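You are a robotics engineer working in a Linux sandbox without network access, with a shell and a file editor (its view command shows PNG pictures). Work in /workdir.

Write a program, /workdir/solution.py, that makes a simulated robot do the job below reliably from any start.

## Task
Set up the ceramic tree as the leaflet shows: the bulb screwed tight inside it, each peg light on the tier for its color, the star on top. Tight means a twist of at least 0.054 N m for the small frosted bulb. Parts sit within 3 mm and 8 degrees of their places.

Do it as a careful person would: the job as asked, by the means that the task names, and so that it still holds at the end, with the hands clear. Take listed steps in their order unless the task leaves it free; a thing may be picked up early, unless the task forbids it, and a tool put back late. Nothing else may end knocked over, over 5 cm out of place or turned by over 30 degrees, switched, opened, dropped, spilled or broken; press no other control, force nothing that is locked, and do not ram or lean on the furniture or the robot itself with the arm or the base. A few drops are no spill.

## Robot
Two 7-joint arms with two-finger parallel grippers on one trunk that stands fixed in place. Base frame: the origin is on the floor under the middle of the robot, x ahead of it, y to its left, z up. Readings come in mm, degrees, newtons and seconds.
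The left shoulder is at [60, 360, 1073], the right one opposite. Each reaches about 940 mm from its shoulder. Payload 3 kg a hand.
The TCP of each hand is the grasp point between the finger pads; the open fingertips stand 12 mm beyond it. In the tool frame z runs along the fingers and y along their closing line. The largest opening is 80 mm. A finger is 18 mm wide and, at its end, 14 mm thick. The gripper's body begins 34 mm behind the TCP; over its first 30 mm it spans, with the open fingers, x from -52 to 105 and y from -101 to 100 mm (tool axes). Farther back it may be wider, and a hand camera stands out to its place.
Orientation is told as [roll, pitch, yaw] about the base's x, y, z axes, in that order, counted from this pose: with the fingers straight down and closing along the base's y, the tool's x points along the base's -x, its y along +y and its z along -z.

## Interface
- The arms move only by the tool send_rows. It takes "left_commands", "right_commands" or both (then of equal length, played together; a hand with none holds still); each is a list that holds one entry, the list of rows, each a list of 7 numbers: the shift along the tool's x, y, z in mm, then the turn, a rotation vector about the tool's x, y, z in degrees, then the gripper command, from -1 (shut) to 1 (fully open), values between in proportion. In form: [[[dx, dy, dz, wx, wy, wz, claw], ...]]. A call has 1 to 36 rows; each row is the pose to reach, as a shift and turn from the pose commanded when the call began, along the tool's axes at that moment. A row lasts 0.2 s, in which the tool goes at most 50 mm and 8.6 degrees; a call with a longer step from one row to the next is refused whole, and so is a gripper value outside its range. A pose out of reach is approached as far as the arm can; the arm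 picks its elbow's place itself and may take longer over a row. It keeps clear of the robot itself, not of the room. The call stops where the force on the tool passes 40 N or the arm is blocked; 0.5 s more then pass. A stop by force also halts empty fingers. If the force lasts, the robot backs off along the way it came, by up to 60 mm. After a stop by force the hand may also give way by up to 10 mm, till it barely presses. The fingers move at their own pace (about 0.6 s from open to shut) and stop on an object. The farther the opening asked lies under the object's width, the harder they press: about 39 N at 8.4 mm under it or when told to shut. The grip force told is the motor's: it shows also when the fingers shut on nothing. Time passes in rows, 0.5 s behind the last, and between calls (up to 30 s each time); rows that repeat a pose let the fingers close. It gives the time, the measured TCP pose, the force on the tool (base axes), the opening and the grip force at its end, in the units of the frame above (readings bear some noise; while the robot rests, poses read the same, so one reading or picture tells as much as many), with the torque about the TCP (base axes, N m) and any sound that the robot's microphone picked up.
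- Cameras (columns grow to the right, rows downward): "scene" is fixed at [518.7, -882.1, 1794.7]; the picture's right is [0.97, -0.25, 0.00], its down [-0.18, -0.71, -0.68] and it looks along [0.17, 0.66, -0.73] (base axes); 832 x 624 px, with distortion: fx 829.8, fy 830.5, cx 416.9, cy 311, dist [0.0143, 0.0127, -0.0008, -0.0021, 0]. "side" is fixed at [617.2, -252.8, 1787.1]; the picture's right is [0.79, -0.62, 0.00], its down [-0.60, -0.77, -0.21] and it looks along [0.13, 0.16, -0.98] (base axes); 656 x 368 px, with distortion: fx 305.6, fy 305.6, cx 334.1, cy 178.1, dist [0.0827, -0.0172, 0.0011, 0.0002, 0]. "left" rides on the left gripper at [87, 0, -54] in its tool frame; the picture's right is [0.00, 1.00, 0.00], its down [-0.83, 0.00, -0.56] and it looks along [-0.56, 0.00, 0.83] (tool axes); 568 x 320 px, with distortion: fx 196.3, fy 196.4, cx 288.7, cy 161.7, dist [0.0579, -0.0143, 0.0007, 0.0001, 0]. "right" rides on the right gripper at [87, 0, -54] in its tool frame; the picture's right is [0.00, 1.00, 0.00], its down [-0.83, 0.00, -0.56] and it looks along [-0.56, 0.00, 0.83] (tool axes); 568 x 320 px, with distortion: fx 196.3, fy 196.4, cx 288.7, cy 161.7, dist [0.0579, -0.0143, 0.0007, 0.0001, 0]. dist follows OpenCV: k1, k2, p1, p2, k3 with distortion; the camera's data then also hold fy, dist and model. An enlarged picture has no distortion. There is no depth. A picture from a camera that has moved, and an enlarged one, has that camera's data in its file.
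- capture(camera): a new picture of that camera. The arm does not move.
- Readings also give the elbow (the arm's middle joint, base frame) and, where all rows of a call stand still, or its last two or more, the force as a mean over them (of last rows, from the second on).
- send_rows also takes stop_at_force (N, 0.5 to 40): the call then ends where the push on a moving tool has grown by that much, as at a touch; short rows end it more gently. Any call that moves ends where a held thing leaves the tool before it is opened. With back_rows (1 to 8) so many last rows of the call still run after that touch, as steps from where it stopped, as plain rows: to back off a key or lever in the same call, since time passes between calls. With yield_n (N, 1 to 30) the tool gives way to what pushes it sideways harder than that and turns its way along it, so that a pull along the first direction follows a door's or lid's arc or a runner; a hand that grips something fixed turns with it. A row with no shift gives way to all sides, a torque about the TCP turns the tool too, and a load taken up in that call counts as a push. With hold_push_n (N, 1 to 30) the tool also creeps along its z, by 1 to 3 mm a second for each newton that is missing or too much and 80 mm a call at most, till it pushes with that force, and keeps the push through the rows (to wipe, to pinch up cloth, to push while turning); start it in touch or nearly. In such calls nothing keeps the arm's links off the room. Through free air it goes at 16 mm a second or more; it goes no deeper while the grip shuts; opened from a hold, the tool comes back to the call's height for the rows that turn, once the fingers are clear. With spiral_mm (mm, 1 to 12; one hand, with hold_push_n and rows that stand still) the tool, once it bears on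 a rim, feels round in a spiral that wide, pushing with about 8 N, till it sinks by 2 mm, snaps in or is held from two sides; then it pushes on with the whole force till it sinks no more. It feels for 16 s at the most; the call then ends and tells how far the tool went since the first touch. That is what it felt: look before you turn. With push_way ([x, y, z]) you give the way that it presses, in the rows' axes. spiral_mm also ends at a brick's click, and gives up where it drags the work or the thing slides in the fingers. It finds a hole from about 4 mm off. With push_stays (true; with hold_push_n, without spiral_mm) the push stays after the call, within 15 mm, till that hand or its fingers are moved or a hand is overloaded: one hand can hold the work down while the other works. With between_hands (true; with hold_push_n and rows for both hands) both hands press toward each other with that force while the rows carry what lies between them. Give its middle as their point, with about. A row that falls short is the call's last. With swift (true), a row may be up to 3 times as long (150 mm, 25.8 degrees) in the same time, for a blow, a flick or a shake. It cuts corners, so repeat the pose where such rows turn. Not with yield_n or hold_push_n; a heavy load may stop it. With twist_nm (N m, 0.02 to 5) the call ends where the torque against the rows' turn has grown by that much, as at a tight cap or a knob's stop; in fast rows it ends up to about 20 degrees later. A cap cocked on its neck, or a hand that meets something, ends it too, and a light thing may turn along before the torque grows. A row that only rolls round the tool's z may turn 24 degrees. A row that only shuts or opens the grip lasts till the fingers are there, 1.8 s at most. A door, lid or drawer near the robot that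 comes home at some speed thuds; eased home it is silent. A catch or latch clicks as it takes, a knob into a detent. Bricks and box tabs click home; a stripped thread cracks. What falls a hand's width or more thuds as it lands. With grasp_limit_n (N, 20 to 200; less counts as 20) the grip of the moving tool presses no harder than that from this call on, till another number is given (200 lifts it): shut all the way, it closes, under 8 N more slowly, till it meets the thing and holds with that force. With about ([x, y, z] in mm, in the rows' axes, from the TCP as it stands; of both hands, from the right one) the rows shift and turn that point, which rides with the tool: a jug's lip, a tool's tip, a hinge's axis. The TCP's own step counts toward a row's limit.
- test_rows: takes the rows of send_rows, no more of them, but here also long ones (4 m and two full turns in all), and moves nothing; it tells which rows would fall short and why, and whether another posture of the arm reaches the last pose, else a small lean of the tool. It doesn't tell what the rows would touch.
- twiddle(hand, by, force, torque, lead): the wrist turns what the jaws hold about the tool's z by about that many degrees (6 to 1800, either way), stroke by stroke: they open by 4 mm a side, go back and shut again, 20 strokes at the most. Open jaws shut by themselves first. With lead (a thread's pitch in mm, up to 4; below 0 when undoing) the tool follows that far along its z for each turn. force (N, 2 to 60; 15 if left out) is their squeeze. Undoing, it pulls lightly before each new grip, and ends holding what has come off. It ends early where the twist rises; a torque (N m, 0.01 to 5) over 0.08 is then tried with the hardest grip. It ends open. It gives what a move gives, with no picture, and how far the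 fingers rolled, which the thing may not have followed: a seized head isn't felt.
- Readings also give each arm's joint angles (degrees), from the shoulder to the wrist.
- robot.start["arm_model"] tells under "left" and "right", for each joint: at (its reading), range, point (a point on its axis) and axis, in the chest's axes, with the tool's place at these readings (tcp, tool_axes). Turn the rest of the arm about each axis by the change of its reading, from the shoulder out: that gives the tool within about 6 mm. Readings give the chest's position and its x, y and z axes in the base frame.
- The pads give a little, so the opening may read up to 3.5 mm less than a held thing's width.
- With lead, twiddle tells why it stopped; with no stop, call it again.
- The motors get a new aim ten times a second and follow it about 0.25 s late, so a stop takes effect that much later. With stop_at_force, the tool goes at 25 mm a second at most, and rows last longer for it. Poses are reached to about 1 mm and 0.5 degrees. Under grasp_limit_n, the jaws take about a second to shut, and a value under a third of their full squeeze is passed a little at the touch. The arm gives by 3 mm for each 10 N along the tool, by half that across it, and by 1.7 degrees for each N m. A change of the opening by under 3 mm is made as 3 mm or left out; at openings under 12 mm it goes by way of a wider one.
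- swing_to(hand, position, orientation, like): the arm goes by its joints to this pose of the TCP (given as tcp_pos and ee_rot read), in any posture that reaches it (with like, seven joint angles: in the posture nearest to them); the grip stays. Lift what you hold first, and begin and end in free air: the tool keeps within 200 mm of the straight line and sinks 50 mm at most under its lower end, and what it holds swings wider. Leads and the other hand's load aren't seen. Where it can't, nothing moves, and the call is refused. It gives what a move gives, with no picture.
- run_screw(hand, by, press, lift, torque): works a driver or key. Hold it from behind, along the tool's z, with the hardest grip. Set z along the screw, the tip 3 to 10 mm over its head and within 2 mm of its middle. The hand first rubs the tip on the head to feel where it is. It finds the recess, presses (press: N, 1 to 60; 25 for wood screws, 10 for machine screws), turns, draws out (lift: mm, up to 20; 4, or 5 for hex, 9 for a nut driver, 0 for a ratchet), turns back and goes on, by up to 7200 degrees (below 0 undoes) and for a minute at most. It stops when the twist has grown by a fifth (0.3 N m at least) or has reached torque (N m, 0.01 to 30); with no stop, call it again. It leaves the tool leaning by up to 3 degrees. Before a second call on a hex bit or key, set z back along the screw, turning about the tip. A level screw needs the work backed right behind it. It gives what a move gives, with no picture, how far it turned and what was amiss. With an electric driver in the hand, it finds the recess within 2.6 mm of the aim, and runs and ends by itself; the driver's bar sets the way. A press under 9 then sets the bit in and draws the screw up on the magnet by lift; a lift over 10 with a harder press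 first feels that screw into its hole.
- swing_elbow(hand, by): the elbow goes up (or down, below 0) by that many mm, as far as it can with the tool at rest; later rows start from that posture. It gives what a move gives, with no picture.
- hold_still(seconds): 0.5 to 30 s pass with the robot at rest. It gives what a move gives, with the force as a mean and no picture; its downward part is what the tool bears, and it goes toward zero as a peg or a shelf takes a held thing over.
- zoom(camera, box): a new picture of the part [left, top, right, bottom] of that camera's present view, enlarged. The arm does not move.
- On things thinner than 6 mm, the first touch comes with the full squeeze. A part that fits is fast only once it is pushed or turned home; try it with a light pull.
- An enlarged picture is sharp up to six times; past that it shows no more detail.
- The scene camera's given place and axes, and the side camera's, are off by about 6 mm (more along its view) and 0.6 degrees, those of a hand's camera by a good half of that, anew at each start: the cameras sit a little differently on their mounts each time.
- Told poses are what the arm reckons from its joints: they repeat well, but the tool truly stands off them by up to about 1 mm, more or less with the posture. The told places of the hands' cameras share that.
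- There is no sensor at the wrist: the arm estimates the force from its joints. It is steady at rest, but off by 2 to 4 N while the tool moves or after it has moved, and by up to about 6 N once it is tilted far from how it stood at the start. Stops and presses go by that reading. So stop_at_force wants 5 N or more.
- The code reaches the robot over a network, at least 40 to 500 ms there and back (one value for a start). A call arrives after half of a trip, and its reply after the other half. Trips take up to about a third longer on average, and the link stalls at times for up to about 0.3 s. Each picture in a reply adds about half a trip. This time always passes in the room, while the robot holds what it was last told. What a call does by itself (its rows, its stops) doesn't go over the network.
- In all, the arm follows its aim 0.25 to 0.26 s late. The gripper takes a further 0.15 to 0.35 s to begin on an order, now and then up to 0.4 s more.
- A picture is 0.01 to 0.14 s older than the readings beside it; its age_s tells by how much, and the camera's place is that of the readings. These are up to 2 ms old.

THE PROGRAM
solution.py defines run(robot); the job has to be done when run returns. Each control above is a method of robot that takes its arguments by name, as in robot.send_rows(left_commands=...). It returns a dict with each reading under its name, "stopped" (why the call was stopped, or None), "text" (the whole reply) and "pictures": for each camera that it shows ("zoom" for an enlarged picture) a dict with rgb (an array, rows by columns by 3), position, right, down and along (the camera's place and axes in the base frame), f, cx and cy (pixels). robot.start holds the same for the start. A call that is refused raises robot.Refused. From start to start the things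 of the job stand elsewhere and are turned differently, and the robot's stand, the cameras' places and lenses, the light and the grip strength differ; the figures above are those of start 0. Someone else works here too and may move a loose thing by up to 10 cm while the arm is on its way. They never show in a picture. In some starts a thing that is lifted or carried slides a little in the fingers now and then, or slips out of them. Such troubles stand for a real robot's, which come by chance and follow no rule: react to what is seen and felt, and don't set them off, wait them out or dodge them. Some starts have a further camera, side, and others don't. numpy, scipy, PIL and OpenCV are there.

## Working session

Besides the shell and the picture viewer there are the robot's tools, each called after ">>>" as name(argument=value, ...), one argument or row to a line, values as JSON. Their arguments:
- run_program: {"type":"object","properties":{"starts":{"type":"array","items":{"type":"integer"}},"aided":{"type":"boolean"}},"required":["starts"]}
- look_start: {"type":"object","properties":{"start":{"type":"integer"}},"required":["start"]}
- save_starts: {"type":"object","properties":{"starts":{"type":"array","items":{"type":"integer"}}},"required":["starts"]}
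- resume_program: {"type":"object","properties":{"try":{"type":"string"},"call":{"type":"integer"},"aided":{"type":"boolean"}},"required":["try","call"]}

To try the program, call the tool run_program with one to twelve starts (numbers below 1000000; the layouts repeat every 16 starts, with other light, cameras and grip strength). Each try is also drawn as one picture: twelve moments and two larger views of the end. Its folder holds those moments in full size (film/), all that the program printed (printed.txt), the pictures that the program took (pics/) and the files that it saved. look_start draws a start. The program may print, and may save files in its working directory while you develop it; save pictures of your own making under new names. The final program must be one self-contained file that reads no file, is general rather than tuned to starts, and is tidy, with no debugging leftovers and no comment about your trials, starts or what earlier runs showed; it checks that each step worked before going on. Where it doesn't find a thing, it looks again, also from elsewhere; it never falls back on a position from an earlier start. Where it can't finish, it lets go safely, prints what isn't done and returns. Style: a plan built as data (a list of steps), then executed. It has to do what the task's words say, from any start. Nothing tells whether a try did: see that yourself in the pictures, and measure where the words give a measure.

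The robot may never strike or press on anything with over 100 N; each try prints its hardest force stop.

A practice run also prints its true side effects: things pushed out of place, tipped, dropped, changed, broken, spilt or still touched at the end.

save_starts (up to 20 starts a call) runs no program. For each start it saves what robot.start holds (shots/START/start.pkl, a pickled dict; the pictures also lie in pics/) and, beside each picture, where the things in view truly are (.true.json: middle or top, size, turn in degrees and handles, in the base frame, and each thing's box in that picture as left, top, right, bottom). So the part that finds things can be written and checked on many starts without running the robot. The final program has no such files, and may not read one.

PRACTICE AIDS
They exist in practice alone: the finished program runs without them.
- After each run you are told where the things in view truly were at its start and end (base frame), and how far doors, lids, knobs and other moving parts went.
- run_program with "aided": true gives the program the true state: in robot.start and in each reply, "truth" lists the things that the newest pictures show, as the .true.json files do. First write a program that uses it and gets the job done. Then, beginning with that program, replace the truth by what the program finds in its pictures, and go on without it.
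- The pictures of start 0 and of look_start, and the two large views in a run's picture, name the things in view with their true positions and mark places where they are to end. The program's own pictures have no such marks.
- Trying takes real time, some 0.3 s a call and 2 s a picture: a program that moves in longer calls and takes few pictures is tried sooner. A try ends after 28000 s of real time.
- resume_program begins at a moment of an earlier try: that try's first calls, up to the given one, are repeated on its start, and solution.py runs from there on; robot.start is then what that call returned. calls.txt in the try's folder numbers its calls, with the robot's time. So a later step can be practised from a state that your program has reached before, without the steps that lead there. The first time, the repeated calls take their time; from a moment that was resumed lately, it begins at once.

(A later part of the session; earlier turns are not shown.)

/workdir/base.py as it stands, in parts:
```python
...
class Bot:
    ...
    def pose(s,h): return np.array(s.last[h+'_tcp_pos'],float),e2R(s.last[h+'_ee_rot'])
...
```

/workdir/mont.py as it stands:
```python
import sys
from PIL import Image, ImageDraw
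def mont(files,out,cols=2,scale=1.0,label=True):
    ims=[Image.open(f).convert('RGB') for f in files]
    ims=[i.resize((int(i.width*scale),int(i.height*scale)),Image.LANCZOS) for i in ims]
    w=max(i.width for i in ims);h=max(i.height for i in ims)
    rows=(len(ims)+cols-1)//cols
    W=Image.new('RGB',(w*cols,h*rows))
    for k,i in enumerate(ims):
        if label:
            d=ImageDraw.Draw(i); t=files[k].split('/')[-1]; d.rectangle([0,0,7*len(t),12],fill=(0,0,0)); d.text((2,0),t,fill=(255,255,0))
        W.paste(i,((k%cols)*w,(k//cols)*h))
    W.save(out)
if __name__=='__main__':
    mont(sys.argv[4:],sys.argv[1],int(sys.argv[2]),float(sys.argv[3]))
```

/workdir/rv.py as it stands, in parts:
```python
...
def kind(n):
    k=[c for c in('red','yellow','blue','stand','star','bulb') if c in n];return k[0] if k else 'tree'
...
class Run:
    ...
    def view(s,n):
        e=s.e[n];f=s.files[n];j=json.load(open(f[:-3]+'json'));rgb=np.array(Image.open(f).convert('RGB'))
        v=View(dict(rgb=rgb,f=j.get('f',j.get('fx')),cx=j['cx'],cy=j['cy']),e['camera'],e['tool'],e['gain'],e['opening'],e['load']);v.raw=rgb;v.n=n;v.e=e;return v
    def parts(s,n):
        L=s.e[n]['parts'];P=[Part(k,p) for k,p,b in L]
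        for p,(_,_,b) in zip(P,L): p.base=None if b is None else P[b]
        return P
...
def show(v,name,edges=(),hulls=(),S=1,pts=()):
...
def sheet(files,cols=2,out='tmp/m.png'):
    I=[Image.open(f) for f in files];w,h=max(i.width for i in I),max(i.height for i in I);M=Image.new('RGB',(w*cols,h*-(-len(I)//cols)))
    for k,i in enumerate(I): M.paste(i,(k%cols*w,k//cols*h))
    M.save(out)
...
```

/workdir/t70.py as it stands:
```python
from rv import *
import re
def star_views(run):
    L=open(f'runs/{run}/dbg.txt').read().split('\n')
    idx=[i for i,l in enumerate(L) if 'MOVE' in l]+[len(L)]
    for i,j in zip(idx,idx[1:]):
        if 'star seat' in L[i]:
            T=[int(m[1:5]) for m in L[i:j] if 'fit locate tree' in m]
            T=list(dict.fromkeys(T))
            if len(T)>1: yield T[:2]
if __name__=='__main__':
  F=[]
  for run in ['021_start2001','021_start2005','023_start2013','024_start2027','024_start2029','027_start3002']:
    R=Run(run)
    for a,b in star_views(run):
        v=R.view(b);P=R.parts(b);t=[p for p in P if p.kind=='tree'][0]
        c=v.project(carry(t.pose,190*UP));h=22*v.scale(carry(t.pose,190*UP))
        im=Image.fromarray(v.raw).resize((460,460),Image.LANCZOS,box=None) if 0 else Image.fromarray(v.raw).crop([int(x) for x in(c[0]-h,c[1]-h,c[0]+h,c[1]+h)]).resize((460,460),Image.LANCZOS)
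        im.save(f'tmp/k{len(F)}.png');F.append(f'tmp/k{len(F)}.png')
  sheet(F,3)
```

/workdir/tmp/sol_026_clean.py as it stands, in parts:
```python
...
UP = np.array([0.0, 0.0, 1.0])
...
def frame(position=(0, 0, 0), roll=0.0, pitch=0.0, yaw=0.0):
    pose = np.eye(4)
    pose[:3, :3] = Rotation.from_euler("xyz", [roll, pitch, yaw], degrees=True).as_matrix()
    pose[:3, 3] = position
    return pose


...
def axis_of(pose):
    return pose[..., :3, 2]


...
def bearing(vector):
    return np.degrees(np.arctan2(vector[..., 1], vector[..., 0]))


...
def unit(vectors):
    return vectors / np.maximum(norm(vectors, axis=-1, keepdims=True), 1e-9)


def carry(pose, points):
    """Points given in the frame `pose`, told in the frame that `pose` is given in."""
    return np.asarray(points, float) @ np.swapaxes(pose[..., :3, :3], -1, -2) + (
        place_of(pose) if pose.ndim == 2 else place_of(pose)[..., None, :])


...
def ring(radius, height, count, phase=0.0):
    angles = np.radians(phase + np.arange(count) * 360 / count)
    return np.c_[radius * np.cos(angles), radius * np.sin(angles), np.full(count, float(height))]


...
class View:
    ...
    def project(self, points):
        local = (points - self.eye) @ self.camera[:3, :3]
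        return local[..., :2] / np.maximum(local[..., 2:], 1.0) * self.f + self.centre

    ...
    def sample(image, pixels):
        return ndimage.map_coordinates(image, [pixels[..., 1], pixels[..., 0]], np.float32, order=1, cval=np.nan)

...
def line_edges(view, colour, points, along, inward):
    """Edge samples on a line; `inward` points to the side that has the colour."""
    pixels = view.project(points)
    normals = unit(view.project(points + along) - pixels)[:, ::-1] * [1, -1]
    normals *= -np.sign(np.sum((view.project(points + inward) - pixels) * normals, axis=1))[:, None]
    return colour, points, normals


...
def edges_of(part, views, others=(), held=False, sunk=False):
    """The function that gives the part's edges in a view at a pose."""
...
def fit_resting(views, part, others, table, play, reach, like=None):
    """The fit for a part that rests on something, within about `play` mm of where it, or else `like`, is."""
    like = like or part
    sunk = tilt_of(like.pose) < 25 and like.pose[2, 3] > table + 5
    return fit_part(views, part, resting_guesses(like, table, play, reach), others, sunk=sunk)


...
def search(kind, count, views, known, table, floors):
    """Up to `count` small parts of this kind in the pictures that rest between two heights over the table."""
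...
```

View /workdir/tmp/m.png

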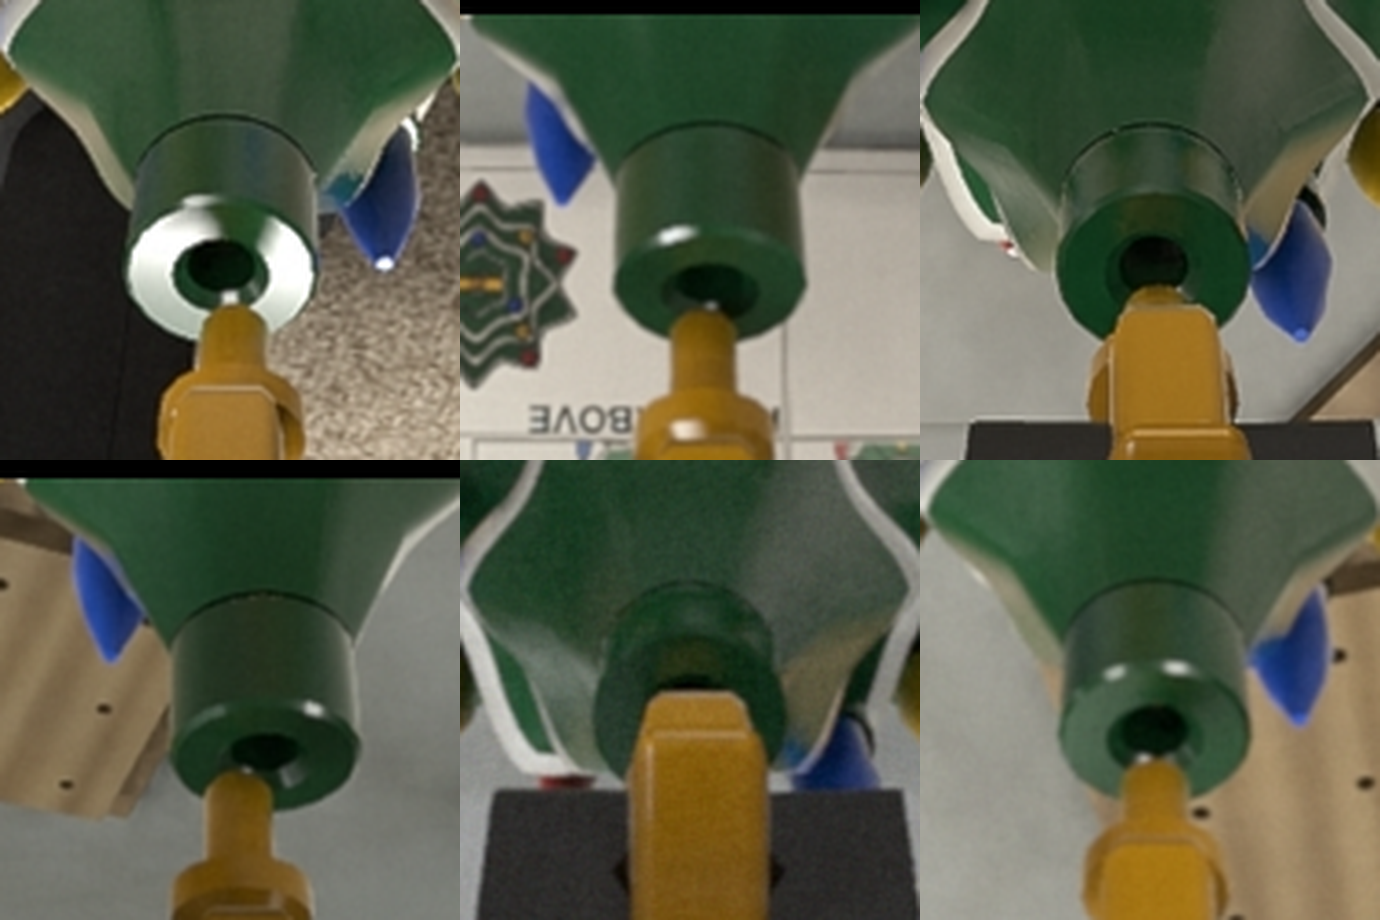

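```bash
cd /workdir && cat > t71.py <<'E'
from t70 import *
import rv
G=rv.__dict__
RAD=float(sys.argv[1]);TOP=float(sys.argv[2])
old=G['rim_edges']
def new(view,tree,ignored):
    yield from old(view,tree,ignored)
    facing=tree.pose@frame(yaw=bearing(carry(inv(tree.pose),view.eye)))
    ways=ring(1,0,72,85)[:39]@facing[:3,:3].T
    points=carry(facing,TOP*UP)+RAD*ways
    seen=view.sample(ignored,view.project(points))==0
    yield line_edges(view,'white',points[seen],np.cross(axis_of(facing),ways)[seen],-ways[seen])
A=[];B=[]
for f in sorted(glob.glob('runs/02[1-7]_*/dbg.txt')):
    run=f.split('/')[1];R=Run(run)
    for a,b in star_views(run):
        out=[]
        for fn in (old,new):
            G['rim_edges']=fn
            P=R.parts(a);t=[p for p in P if p.kind=='tree'][0];V=[R.view(a),R.view(b)]
            p,q1=fit_resting(V[:1],t,P,R.d['ground']['height'],1.5,4);t.pose=p
            p,q=fit_resting(V,t,P,R.d['ground']['height'],1.0,2.5)
            T=[x for x in R.e[b]['truth'] if kind(x['name'])=='tree'];S=[x for x in R.e[b]['truth'] if kind(x['name'])=='star']
            if not T or not S: break
            nxt=[n for n in R.e if n>b][0];g=R.e[nxt]['grasp']
            es=carry(V[1].tool@g,29.5*UP)-S[0]['centre']
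            e=carry(p,196.7*UP)-(np.array(T[0]['centre'])+98.2*UP)-es
            ax=V[1].tool[:3,:3];fw=unit(-ax[:,0]*[1,1,0]);out.append((q1,q,e@fw,e@ax[:,1],e[2]))
        if len(out)==2:
            A.append(out[0]);B.append(out[1])
            if len(sys.argv)>3: print(run,*['%.2f %.2f %5.1f %5.1f %5.1f |'%o for o in out])
np.set_printoptions(precision=2)
for X in (A,B): X=np.array(X);print('mean',X.mean(0),'std',X.std(0),'max',np.abs(X).max(0),'min q',X[:,:2].min(0))
E
OMP_NUM_THREADS=1 python3 t71.py 8.5 196.5 v
```

```text
021_start2000 0.87 0.82  -0.3  -0.8   0.5 | 0.90 0.89  -0.5  -0.8   0.4 |
021_start2001 0.86 0.70   1.6   2.3  -0.5 | 0.90 0.85   1.1   1.8   1.1 |
021_start2002 0.91 0.90   0.9   1.3   0.7 | 0.92 0.95   0.3   1.2   1.5 |
021_start2003 0.91 0.79  -0.3  -0.5   0.9 | 0.91 0.89  -0.4  -0.9   1.1 |
021_start2004 0.82 0.74   0.2   1.7   2.0 | 0.87 0.84  -0.0   1.2   1.3 |
021_start2005 0.79 0.88   1.1  -2.4  -0.0 | 0.94 0.96   0.1  -0.9   0.9 |
021_start2006 0.99 1.00  -0.4  -1.7   0.8 | 0.60 0.77  -6.7  -1.7   4.8 |
021_start2007 0.95 0.95  -0.3   1.0   0.8 | 0.90 0.92  -0.2   1.0   0.7 |
021_start2008 0.80 0.89  -2.0  -0.3  -1.3 | 1.00 0.99  -0.8  -0.6   1.3 |
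021_start2009 0.82 0.82   0.6   0.9   0.0 | 0.82 0.84   0.0   0.8   0.6 |
021_start2010 0.95 0.89   0.5   1.6  -0.5 | 0.84 0.87  -0.6   1.6   0.9 |
021_start2011 0.89 0.96   0.7   0.7   0.1 | 0.94 0.92  -0.6   0.5   1.8 |
023_start2012 0.95 0.77   0.4   3.1  -0.7 | 0.97 0.99  -0.5   2.0   1.0 |
023_start2013 0.93 0.92  -0.7   1.3   1.8 | 0.89 0.91  -0.9   1.2   2.5 |
023_start2014 0.83 0.80  -0.3   0.9   0.4 | 0.82 0.86  -0.0   0.8   0.7 |
023_start2015 1.00 0.90   0.5   1.7   1.7 | 0.92 0.95   1.4   1.4   0.8 |
023_start2016 0.90 0.91   1.0  -0.9  -0.8 | 0.93 0.94   0.3  -1.0   0.8 |
023_start2017 0.91 0.90   1.0  -1.3   0.6 | 0.92 0.94   0.3  -1.0   1.4 |
023_start2018 0.93 0.89  -0.7  -0.5   1.1 | 0.75 0.97  -0.6  -0.8   1.8 |
023_start2019 0.88 0.78  -0.1  -1.1   0.9 | 0.83 0.82  -0.5  -1.1   1.4 |
023_start2020 0.93 0.88   0.7   1.4  -0.8 | 0.96 0.91  -0.4   1.3   0.9 |
023_start2021 1.00 1.00  -0.5  -1.2   0.3 | 1.00 1.00  -0.9  -1.2   0.7 |
023_start2022 1.00 1.00  -1.6  -0.8   1.0 | 0.66 0.99  -0.8  -1.1   0.8 |
023_start2023 0.90 0.85   0.5  -1.7   0.2 | 0.73 0.86  -0.1  -1.9   1.1 |
024_start2024 1.00 1.00  -1.0  -1.8   1.3 | 0.96 0.98  -0.7  -1.6   1.0 |
024_start2025 0.90 0.93   0.6   0.9   0.5 | 0.95 0.93   0.3   0.8   0.9 |
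024_start2026 0.88 0.78  -0.6  -2.2   0.7 | 0.88 0.86  -0.5  -1.9   1.1 |
024_start2027 0.62 0.75  -0.6  -3.7   0.4 | 0.72 0.81  -0.7  -0.4   0.5 |
024_start2028 1.00 1.00  -0.8   0.9   1.4 | 1.00 1.00  -0.9   0.9   1.8 |
024_start2029 0.98 0.95  -0.4   1.4   1.5 | 0.94 0.93  -0.4   1.4   2.3 |
024_start2030 0.87 0.91   0.7   1.1   0.5 | 0.93 0.96   0.7   0.9   0.9 |
024_start2031 1.00 1.00   0.1   1.3   0.6 | 0.88 0.92  -0.4   1.2   1.2 |
024_start2032 0.95 0.79   1.1  -1.6   0.0 | 0.84 0.86   0.9  -1.7   0.3 |
024_start2033 0.98 0.87  -0.1   2.2   0.9 | 0.91 0.91  -0.1   1.9   0.9 |
024_start2036 0.90 0.83  -0.5  -1.3   1.3 | 0.92 0.88  -0.7  -1.3   1.5 |
024_start2037 0.95 0.93  -0.2   1.7   2.0 | 0.92 0.92  -0.5   1.6   3.2 |
027_start3002 0.93 0.90  -0.4   0.7   0.8 | 0.68 0.83  -1.1   0.6   1.5 |
027_start3004 0.87 0.86   1.3   3.0  -0.4 | 0.97 0.99   0.5   1.1   0.4 |
027_start3004 0.93 0.92  -0.6  -0.8   1.3 | 0.90 0.92  -0.8  -0.8   1.9 |
027_start3009 0.94 0.85   0.4   1.5   0.5 | 0.77 0.88  -0.1   1.4   0.7 |
027_start3011 0.96 0.85   1.4  -1.6  -0.1 | 0.88 0.87   0.7  -1.5   0.8 |
mean [0.91 0.88 0.07 0.16 0.55] std [0.07 0.08 0.8  1.6  0.78] max [1.   1.   2.04 3.7  2.03] min q [0.62 0.7 ]
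mean [ 0.88  0.91 -0.36  0.11  1.26] std [0.09 0.06 1.16 1.26 0.81] max [1.   1.   6.67 1.99 4.81] min q [0.6  0.77]
```

```bash
cd /workdir && sed -i "s/line_edges(view,'white'/line_edges(view,'green'/; s/^A=\[\];B=\[\]/G['CONTRASTS']['green']=(-1.4,2,-0.6);A=[];B=[]/" t71.py && OMP_NUM_THREADS=1 python3 t71.py 8.5 196.5 v | awk '{print}' | cut -c1-90 | awk 'NR>41 || /2001|2005|2006|2008|2012|2018|2022|2023|2027|3002|3004|3009/'; for r in 8.2 8.8; do OMP_NUM_THREADS=1 python3 t71.py $r 196.5 | tail -1; done; OMP_NUM_THREADS=1 python3 t71.py 8.5 197.3 | tail -1
```

```text
021_start2001 0.86 0.70   1.6   2.3  -0.5 | 0.49 0.51   0.1   1.9   2.5 |
021_start2005 0.79 0.88   1.1  -2.4  -0.0 | 0.92 0.93   0.4  -0.8   0.5 |
021_start2006 0.99 1.00  -0.4  -1.7   0.8 | 1.00 0.66  -1.0  -1.6   1.3 |
021_start2008 0.80 0.89  -2.0  -0.3  -1.3 | 0.98 0.96  -0.7  -0.6   1.1 |
023_start2012 0.95 0.77   0.4   3.1  -0.7 | 0.96 0.99  -0.2   1.9   0.6 |
023_start2018 0.93 0.89  -0.7  -0.5   1.1 | 0.54 0.49  -3.9  -1.7  -1.1 |
023_start2022 1.00 1.00  -1.6  -0.8   1.0 | 1.00 0.75  -2.2  -1.0   2.1 |
023_start2023 0.90 0.85   0.5  -1.7   0.2 | 0.93 0.92   0.2  -1.9   0.8 |
024_start2027 0.62 0.75  -0.6  -3.7   0.4 | 0.86 0.90  -0.5  -0.4   0.4 |
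027_start3002 0.93 0.90  -0.4   0.7   0.8 | 0.93 0.94  -0.7   0.6   1.0 |
027_start3004 0.87 0.86   1.3   3.0  -0.4 | 0.98 0.99   0.9   1.1   0.0 |
027_start3004 0.93 0.92  -0.6  -0.8   1.3 | 0.90 0.91  -0.7  -0.8   1.5 |
027_start3009 0.94 0.85   0.4   1.5   0.5 | 0.91 0.93   0.1   1.4   0.5 |
mean [0.91 0.88 0.07 0.16 0.55] std [0.07 0.08 0.8  1.6  0.78] max [1.   1.   2.04 3.7  2.
mean [ 0.9   0.87 -0.38  0.09  1.12] std [0.12 0.12 0.81 1.28 0.82] max [1.   1.   3.87 1.
mean [ 0.9   0.87 -0.66  0.1   1.71] std [0.11 0.13 0.77 1.28 0.9 ] max [1.   1.   3.49 2.11 4.22] min q [0.52 0.46]
mean [0.9  0.87 0.08 0.1  0.53] std [0.11 0.12 0.7  1.25 0.83] max [1.   1.   1.98 1.95 3.23] min q [0.52 0.47]
mean [ 0.89  0.86 -0.09  0.11  0.37] std [0.12 0.13 0.66 1.26 0.92] max [1.   1.   2.07 1.98 3.27] min q [0.48 0.46]
```

```bash
cd /workdir && python3 - <<'E'
import glob,re
for f in sorted(glob.glob('runs/0[12]*_*/dbg.txt')):
    if f<'runs/017':continue
    L=[l for l in open(f).read().split('\n') if 'fit locate' in l]
    for a,b in zip(L,L[1:]):
        k=lambda l:re.search(r'locate (\w+) (\[.*?\])',l).groups()
        if k(a)==k(b):
            q=lambda l:float(re.search(r' q ([\d.]+)',l).group(1));e=lambda l:' '.join((re.search(r'ERR \[(.*?)\]',l) or [0,'?'])[1].split())
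            print(f[5:18],*k(a),q(a),'(',e(a),')','->',q(b),'(',e(b),')','JUMP' if q(b)>q(a)+.15 else '')
E
```

```text
018_start1600 bulb [26, 28] 0.55 ( 2.6 -0.5 1.5 ) -> 0.58 ( 2.9 -0.3 1.8 ) 
018_start1600 bulb [181, 183] 0.63 ( 2.4 -1.7 0. ) -> 0.64 ( 2.4 -1.7 0. ) 
018_start1600 bulb [214, 216] 0.51 ( 2. -1.9 -0.3 ) -> 0.52 ( 2. -1.9 -0.3 ) 
018_start1600 stand [321] 0.14 ( 6.1 -13.1 -2.8 ) -> 0.88 ( -0.2 -0. -0.6 ) JUMP
018_start1600 stand [396] 0.17 ( 6.4 -5.1 -0.5 ) -> 0.99 ( 1.4 -2.6 -0.9 ) JUMP
018_start1600 stand [485] 0.09 ( -21.7 -6.4 -0. ) -> 0.81 ( 1.2 -3.5 -0.7 ) JUMP
018_start1600 stand [568] 0.15 ( -2.5 -19.1 -2.8 ) -> 0.98 ( -0.3 0.4 -0.2 ) JUMP
018_start1600 stand [690] 0.11 ( 6.4 15.6 -1.1 ) -> 0.96 ( -0.5 0.8 -0.4 ) JUMP
018_start1600 stand [763] 0.13 ( -16.1 19.1 -2. ) -> 0.96 ( 1.3 -3.1 -0.7 ) JUMP
018_start1603 blue [502] 0.65 ( 0.8 1.3 1.1 ) -> 0.65 ( 0.9 1.4 1. ) 
018_start1603 blue [502, 504] 0.6 ( 0.8 1.1 1.2 ) -> 0.6 ( 0.7 1.1 1.2 ) 
018_start1605 red [71, 73] 0.57 ( 0.5 -0.5 0.1 ) -> 0.59 ( 0.4 -0.5 0.1 ) 
018_start1605 yellow [110, 112] 0.62 ( 0.5 -0.6 0.4 ) -> 0.62 ( 0.5 -0.5 0.3 ) 
018_start1605 red [147, 149] 0.59 ( 0.5 -0.4 -0.1 ) -> 0.6 ( 0.5 -0.4 -0.1 ) 
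018_start1605 yellow [169, 171] 0.57 ( 0.8 -0.3 1.1 ) -> 0.57 ( 0.8 0. 1.2 ) 
018_start1605 red [206, 208] 0.6 ( 0.5 -0.4 0. ) -> 0.6 ( 0.5 -0.4 0. ) 
018_start1605 red [286, 288] 0.62 ( 0.6 -0.5 0.1 ) -> 0.62 ( 0.6 -0.5 0.1 ) 
018_start1605 red [331, 333] 0.6 ( 0.4 -0.6 0.3 ) -> 0.6 ( 0.4 -0.6 0.3 ) 
018_start1605 red [374, 376] 0.62 ( -0. -0.7 0.2 ) -> 0.62 ( -0. -0.7 0.2 ) 
018_start1605 red [462, 464] 0.6 ( 0.7 -0.3 0.1 ) -> 0.6 ( 0.6 -0.3 0.1 ) 
018_start1605 blue [491] 0.64 ( 0.8 -0.7 0.7 ) -> 0.79 ( 0.8 -0.1 1.2 ) 
018_start1605 red [568, 570] 0.57 ( 0.3 -0.6 0.2 ) -> 0.57 ( 0.3 -0.6 0.2 ) 
018_start1605 red [613, 615] 0.58 ( 0.4 -0.6 0.4 ) -> 0.58 ( 0.4 -0.6 0.4 ) 
018_start1605 red [673, 675] 0.56 ( 0.2 -0.6 0.4 ) -> 0.56 ( 0.2 -0.6 0.4 ) 
018_start1605 red [715, 717] 0.57 ( 0.3 -0.8 0.3 ) -> 0.58 ( 0.3 -0.8 0.3 ) 
018_start1605 red [736, 738] 0.56 ( 0.3 -0.8 0.2 ) -> 0.57 ( 0.3 -0.8 0.2 ) 
018_start1605 red [757, 759] 0.58 ( 0.5 -0.3 -0. ) -> 0.58 ( 0.5 -0.3 -0. ) 
018_start1605 red [778, 780] 0.59 ( 0.3 -0.6 0.2 ) -> 0.59 ( 0.3 -0.6 0.2 ) 
018_start1605 red [800, 802] 0.6 ( 0.6 -0.3 0. ) -> 0.59 ( 0.6 -0.3 0. ) 
018_start1605 red [821, 823] 0.58 ( 0. -0.9 0.3 ) -> 0.58 ( 0. -0.9 0.3 ) 
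018_start1605 red [842, 844] 0.57 ( 0.5 -0.6 0.5 ) -> 0.57 ( 0.5 -0.6 0.5 ) 
018_start1605 red [863, 865] 0.59 ( 0.5 -0.7 0.1 ) -> 0.59 ( 0.5 -0.7 0.1 ) 
018_start1605 red [884, 886] 0.57 ( 0.4 -0.8 0.2 ) -> 0.57 ( 0.4 -0.8 0.2 ) 
018_start1605 red [906, 908] 0.58 ( 0.9 0. -0.1 ) -> 0.57 ( 0.9 0. -0.1 ) 
018_start1606 blue [33] 0.61 ( -0.2 -0.7 2.1 ) -> 0.62 ( 0.3 -0.3 1.7 ) 
018_start1606 bulb [82] 0.04 ( -14.6 5.8 -0.9 ) -> 0.99 ( -2. -1.2 1.6 ) JUMP
018_start1606 red [149, 151] 0.61 ( 1.4 1.6 0.7 ) -> 0.61 ( 1.4 1.6 0.7 ) 
018_start1606 red [213, 215] 0.58 ( 1.3 -0.9 0.5 ) -> 0.58 ( 1.4 -0.9 0.5 ) 
018_start1606 yellow [315, 317] 0.59 ( 1.7 1.1 0.7 ) -> 0.39 ( -6.2 -6.5 8.4 ) 
018_start1606 yellow [378, 380] 0.61 ( 1.1 0.5 0.7 ) -> 0.38 ( -1.6 -2.3 3. ) 
018_start1606 blue [420, 422] 0.61 ( 1. 1.5 0.9 ) -> 0.62 ( 1. 1.5 0.9 ) 
018_start1606 blue [569, 571] 0.59 ( -1. -0.2 -0.6 ) -> 0.58 ( -0.9 0. -3.2 ) 
018_start1607 red [166] 0.56 ( -0.4 0.4 0.3 ) -> 0.55 ( -0. 0.9 -0.1 ) 
018_start1607 red [166, 168] 0.49 ( -0.2 0.6 0.2 ) -> 0.45 ( 0.4 1.5 0.6 ) 
018_start1607 red [187, 189] 0.58 ( 0.6 0.4 -0.1 ) -> 0.58 ( 0.7 0.4 -0.2 ) 
018_start1607 red [208, 210] 0.61 ( 0.1 -0.1 0.2 ) -> 0.61 ( 0.1 -0.1 0.2 ) 
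018_start1607 yellow [335, 337] 0.57 ( -0.1 0.5 0.2 ) -> 0.26 ( -11.4 0.8 6.7 ) 
018_start1607 yellow [356] 0.58 ( -0.3 1.9 0. ) -> 0.59 ( 0.3 3.7 -1.1 ) 
018_start1607 yellow [356, 358] 0.55 ( -0.4 1.7 0.2 ) -> 0.28 ( -2. -3.7 5. ) 
018_start1607 blue [416, 418] 0.65 ( -0.1 0.2 0.4 ) -> 0.65 ( -0.1 0.2 0.4 ) 
018_start1612 tree [304] 0.22 ( 4.6 5.8 -5.6 ) -> 0.33 ( -10.4 -12.4 -5.9 ) 
020_start1696 bulb [26, 28] 0.58 ( 2.7 -1.3 0.2 ) -> 0.54 ( 3.1 -0.8 0.6 ) 
020_start1696 bulb [87, 89] 0.06 ( -0.8 10. 3.7 ) -> 0.57 ( 3.4 -1.3 0.7 ) JUMP
020_start1696 yellow [469, 472] 0.59 ( 1. 0.6 0.4 ) -> 0.59 ( 1. 0.7 0.4 ) 
020_start1696 blue [475, 477] 0.64 ( 3.4 -3.1 0.9 ) -> 0.67 ( 3.6 -3.3 0.8 ) 
020_start1697 bulb [26, 28] 0.64 ( 0.3 0.5 -0.1 ) -> 0.64 ( 0.4 0.5 -0.1 ) 
020_start1697 bulb [57, 59] 0.65 ( 0.5 0.5 -0.2 ) -> 0.64 ( 0.5 0.5 -0.2 ) 
020_start1697 bulb [137, 139] 0.64 ( 0.5 0.4 -0.4 ) -> 0.64 ( 0.5 0.4 -0.4 ) 
020_start1697 yellow [532, 534] 0.53 ( -0.8 1. 2.7 ) -> 0.5 ( 0.7 2.5 2.1 ) 
020_start1697 yellow [549, 551] 0.62 ( 0.5 -1.4 0.8 ) -> 0.63 ( 0.5 -1.3 0.8 ) 
020_start1697 tree [569] 0.0 ( 0.2 -4. 1.2 ) -> 0.0 ( -17.8 -22. 1.2 ) 
020_start1697 yellow [592, 594] 0.6 ( -2.8 1.4 4.1 ) -> 0.59 ( -2.8 1.4 4.1 ) 
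020_start1697 yellow [597] 0.32 ( 0.7 2.6 3.1 ) -> 0.97 ( 1.4 -1.9 1. ) JUMP
020_start1697 tree [615] 0.0 ( 1.2 -1.6 0.6 ) -> 0.85 ( 10. 18. 0.7 ) JUMP
020_start1697 tree [719] 0.47 ( 0.6 2.7 1.7 ) -> 0.88 ( 1.8 -4.7 1.2 ) JUMP
020_start1697 tree [724] 0.54 ( 1.8 -3.9 1.4 ) -> 0.52 ( -6.5 -8.2 1.2 ) 
020_start1697 tree [730] 0.39 ( 8.7 9. 0.9 ) -> 0.58 ( -11.1 -13.7 0.8 ) JUMP
020_start1697 yellow [838] 0.0 ( -42.6 -33.3 14. ) -> 0.7 ( -2.6 -4.2 1.9 ) JUMP
020_start1697 yellow [840, 842] 0.19 ( -5.2 0.5 4.4 ) -> 0.78 ( -0.8 0.6 1.8 ) JUMP
020_start1698 tree [476] 0.0 ( -0.8 0.9 0.1 ) -> 1.0 ( 3.8 -15.8 -0.7 ) JUMP
020_start1700 tree [351, 353] 0.59 ( 0.2 1.2 0.9 ) -> 0.57 ( 0.1 1.4 0.8 ) 
020_start1701 red [49, 51] 0.6 ( -0.4 -0.7 0.2 ) -> 0.61 ( -0.4 -0.7 0.2 ) 
020_start1701 tree [328, 330] 0.51 ( -1.4 -2.3 1.4 ) -> 0.49 ( -1.4 -2.4 1.4 ) 
020_start1701 tree [348] 0.39 ( -1.7 3.7 2.2 ) -> 0.5 ( -10.5 -8. 0.9 ) 
020_start1701 tree [379, 381] 0.51 ( -0.9 -2.5 1. ) -> 0.49 ( -0.9 -2.7 1. ) 
020_start1701 tree [387] 0.57 ( 0.5 1.1 4.8 ) -> 0.98 ( -1.2 -2.8 1.1 ) JUMP
020_start1701 tree [403] 0.34 ( -1.7 -5.4 1.9 ) -> 0.98 ( 0.6 -1.7 1.2 ) JUMP
020_start1704 tree [500] 0.0 ( -0.4 3.3 -0.9 ) -> 0.5 ( -0. 5.7 -0.7 ) JUMP
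020_start1705 bulb [95, 97] 0.54 ( 0.4 -0.6 0.3 ) -> 0.55 ( 0.6 -0.6 0.3 ) 
020_start1705 tree [406, 408] 0.56 ( 1.7 0.3 1.5 ) -> 0.55 ( 1.5 0.6 1.7 ) 
020_start1706 tree [349] 0.26 ( -1.9 1.6 0.7 ) -> 0.9 ( 0.1 -2.4 1.2 ) JUMP
020_start1706 tree [445] 0.29 ( 1.8 2. 1.4 ) -> 0.9 ( -0.1 -4.3 0.8 ) JUMP
020_start1707 bulb [43, 45] 0.2 ( 0.1 22.8 15.3 ) -> 0.65 ( 0.7 0.6 1. ) JUMP
020_start1707 red [221, 223] 0.65 ( 4.1 -1.6 -0.3 ) -> 0.64 ( 4.2 -1.7 -0.3 ) 
020_start1707 yellow [320, 322] 0.62 ( 3. 0.2 0.2 ) -> 0.63 ( 3.3 0.3 0.1 ) 
020_start1707 tree [350, 352] 0.6 ( 0.4 -2.6 0.4 ) -> 0.6 ( 0.5 -2.7 0.4 ) 
020_start1707 blue [463, 465] 0.61 ( 2.1 0.5 -0. ) -> 0.61 ( 2.1 0.6 -0. ) 
020_start1707 blue [502] 0.63 ( 1.2 0.1 1. ) -> 0.63 ( 1.4 0.5 0.6 ) 
020_start1707 blue [502, 504] 0.49 ( 1.8 1.4 -0.1 ) -> 0.35 ( 0.7 -0.9 4.4 ) 
020_start1709 red [179, 181] 0.52 ( 0.8 -1.2 0.3 ) -> 0.32 ( 8.9 -9. -1.1 ) 
020_start1710 stand [159] 0.35 ( -0.6 -6.8 -0.4 ) -> 0.92 ( 2.5 -1.4 -1.1 ) JUMP
020_start1710 tree [572] 0.64 ( 1.3 -1.5 -0.2 ) -> 0.65 ( 1.4 -1.9 -0.4 ) 
020_start1710 tree [577] 0.64 ( 1.9 -3.1 -0.7 ) -> 0.58 ( 2.2 -5.5 -1.9 ) 
020_start1711 red [29, 31] 0.64 ( -1.1 0. 1.1 ) -> 0.64 ( -1.1 0. 1.1 ) 
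020_start1711 red [108, 110] 0.19 ( 4.9 -4.8 3. ) -> 0.87 ( -0.9 0.7 1.6 ) JUMP
020_start1711 bulb [267, 269] 0.52 ( 1.4 0.1 -0. ) -> 0.6 ( 1. -0.1 0.4 ) 
020_start1711 tree [407] 0.51 ( 2.9 -2.4 2.3 ) -> 0.72 ( 2.5 -2.6 1.7 ) JUMP
020_start1711 tree [770] 0.33 ( 0.2 3.3 2.3 ) -> 0.89 ( 1.7 -4.9 1.9 ) JUMP
020_start1711 tree [776] 0.54 ( 2.1 -0.9 5.7 ) -> 0.71 ( 4.5 -11.7 1.6 ) JUMP
020_start1711 tree [835] 0.0 ( 1.4 0. 1.7 ) -> 0.0 ( 13.4 6. 1.7 ) 
020_start1711 tree [892] 0.0 ( 1.4 4.9 0.5 ) -> 0.0 ( 7.4 16.9 0.5 ) 
020_start1711 tree [945] 0.0 ( -0.4 -0.2 0.1 ) -> 1.0 ( 13.4 -15.8 -0.9 ) JUMP
021_start2000 tree [420, 422] 0.58 ( -0.5 1.1 0.1 ) -> 0.53 ( -0.6 1.3 0.1 ) 
021_start2003 stand [114] 0.38 ( -3. -5. 2.8 ) -> 1.0 ( -0.5 -0.5 -1.1 ) JUMP
021_start2006 stand [111] 0.39 ( -3.3 -5.6 0.3 ) -> 0.98 ( -0.2 -0.4 -1.3 ) JUMP
021_start2006 tree [308, 310] 0.49 ( -1.3 1. 1.1 ) -> 0.47 ( -1.4 1.5 1. ) 
021_start2007 stand [98] 0.38 ( -3.4 -5.3 1.5 ) -> 0.95 ( -0.7 -0.7 -1.3 ) JUMP
021_start2008 bulb [90, 92] 0.45 ( 2.8 -0.4 -1.7 ) -> 0.92 ( -0.8 -0.2 0.2 ) JUMP
021_start2009 stand [142] 0.4 ( -4.2 -4.3 2. ) -> 1.0 ( -0.6 -0.6 -1.5 ) JUMP
021_start2011 tree [272, 274] 0.58 ( -1.1 0.4 0.1 ) -> 0.61 ( -1.1 0.2 0.2 ) 
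023_start2013 stand [114] 0.43 ( -2.9 -6.2 3.6 ) -> 0.95 ( -0.5 -1.5 -0.4 ) JUMP
023_start2019 bulb [59, 61] 0.06 ( 7. 12.6 -0.7 ) -> 0.89 ( -0.1 -0.2 -0.1 ) JUMP
023_start2019 stand [117] 0.37 ( -2.7 -6. -0.7 ) -> 0.93 ( 0.2 -0.8 -0.9 ) JUMP
023_start2022 bulb [25, 28] 0.61 ( 1.1 -0.2 -1.8 ) -> 0.61 ( 1.1 -0.2 -1.9 ) 
023_start2022 yellow [346, 348] 0.53 ( 0.7 -0.5 -0.4 ) -> 0.51 ( 0.7 -0.4 -0.4 ) 
024_start2027 tree [465] 0.62 ( -3.6 -1.6 -0.8 ) -> 0.61 ( -5.7 -8. 2.2 ) 
024_start2028 stand [77] 0.4 ( -2.4 -5.7 -0.2 ) -> 0.93 ( 0.6 -0.4 -0.9 ) JUMP
024_start2030 red [249, 252] 0.5 ( -1.1 -0.4 1.3 ) -> 0.51 ( -1.1 -0.4 1.3 ) 
024_start2032 bulb [72, 74] 0.49 ( 3.6 -1.7 -2.9 ) -> 0.97 ( -0.1 -0.3 0.5 ) JUMP
024_start2037 red [64, 66] 0.64 ( -0.6 -0.2 -1.1 ) -> 0.64 ( -0.6 -0.2 -1.3 ) 
027_start3004 tree [422] 0.0 ( 1.4 2.4 0.6 ) -> 0.77 ( 14.2 1.8 3.8 ) JUMP
027_start3004 tree [427] 0.0 ( 16.2 1.1 0.6 ) -> 0.47 ( 36.3 -8.5 6.3 ) JUMP
```

```bash
cd /workdir && cat > t68.py <<'E'
from rv import *
F=[]
for run,N in (('021_start2006',(308,310)),('021_start2011',(272,274)),('021_start2000',(420,422))):
  R=Run(run)
  for n in N:
    v=R.view(n);P=R.parts(N[1]);t=[p for p in P if p.kind=='tree'][0]
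    E=list(edges_of(t,[v],P)(v,t.pose));print(n,[len(e[1]) for e in E],fit_resting([v],t,P,750,1,2.5)[1])
    F.append(show(v,f'v{n}',edges=E,S=1.1))
sheet(F,2)
E
python3 t68.py
```

```text
308 [25, 34, 55, 21] 0.9405305
310 [0, 2, 38, 3] 0.74358976
272 [26, 36, 57, 20] 0.96591014
274 [0, 3, 38, 4] 0.87402165
420 [25, 36, 59, 20] 0.9263953
422 [0, 2, 39, 3] 0.97619045
```

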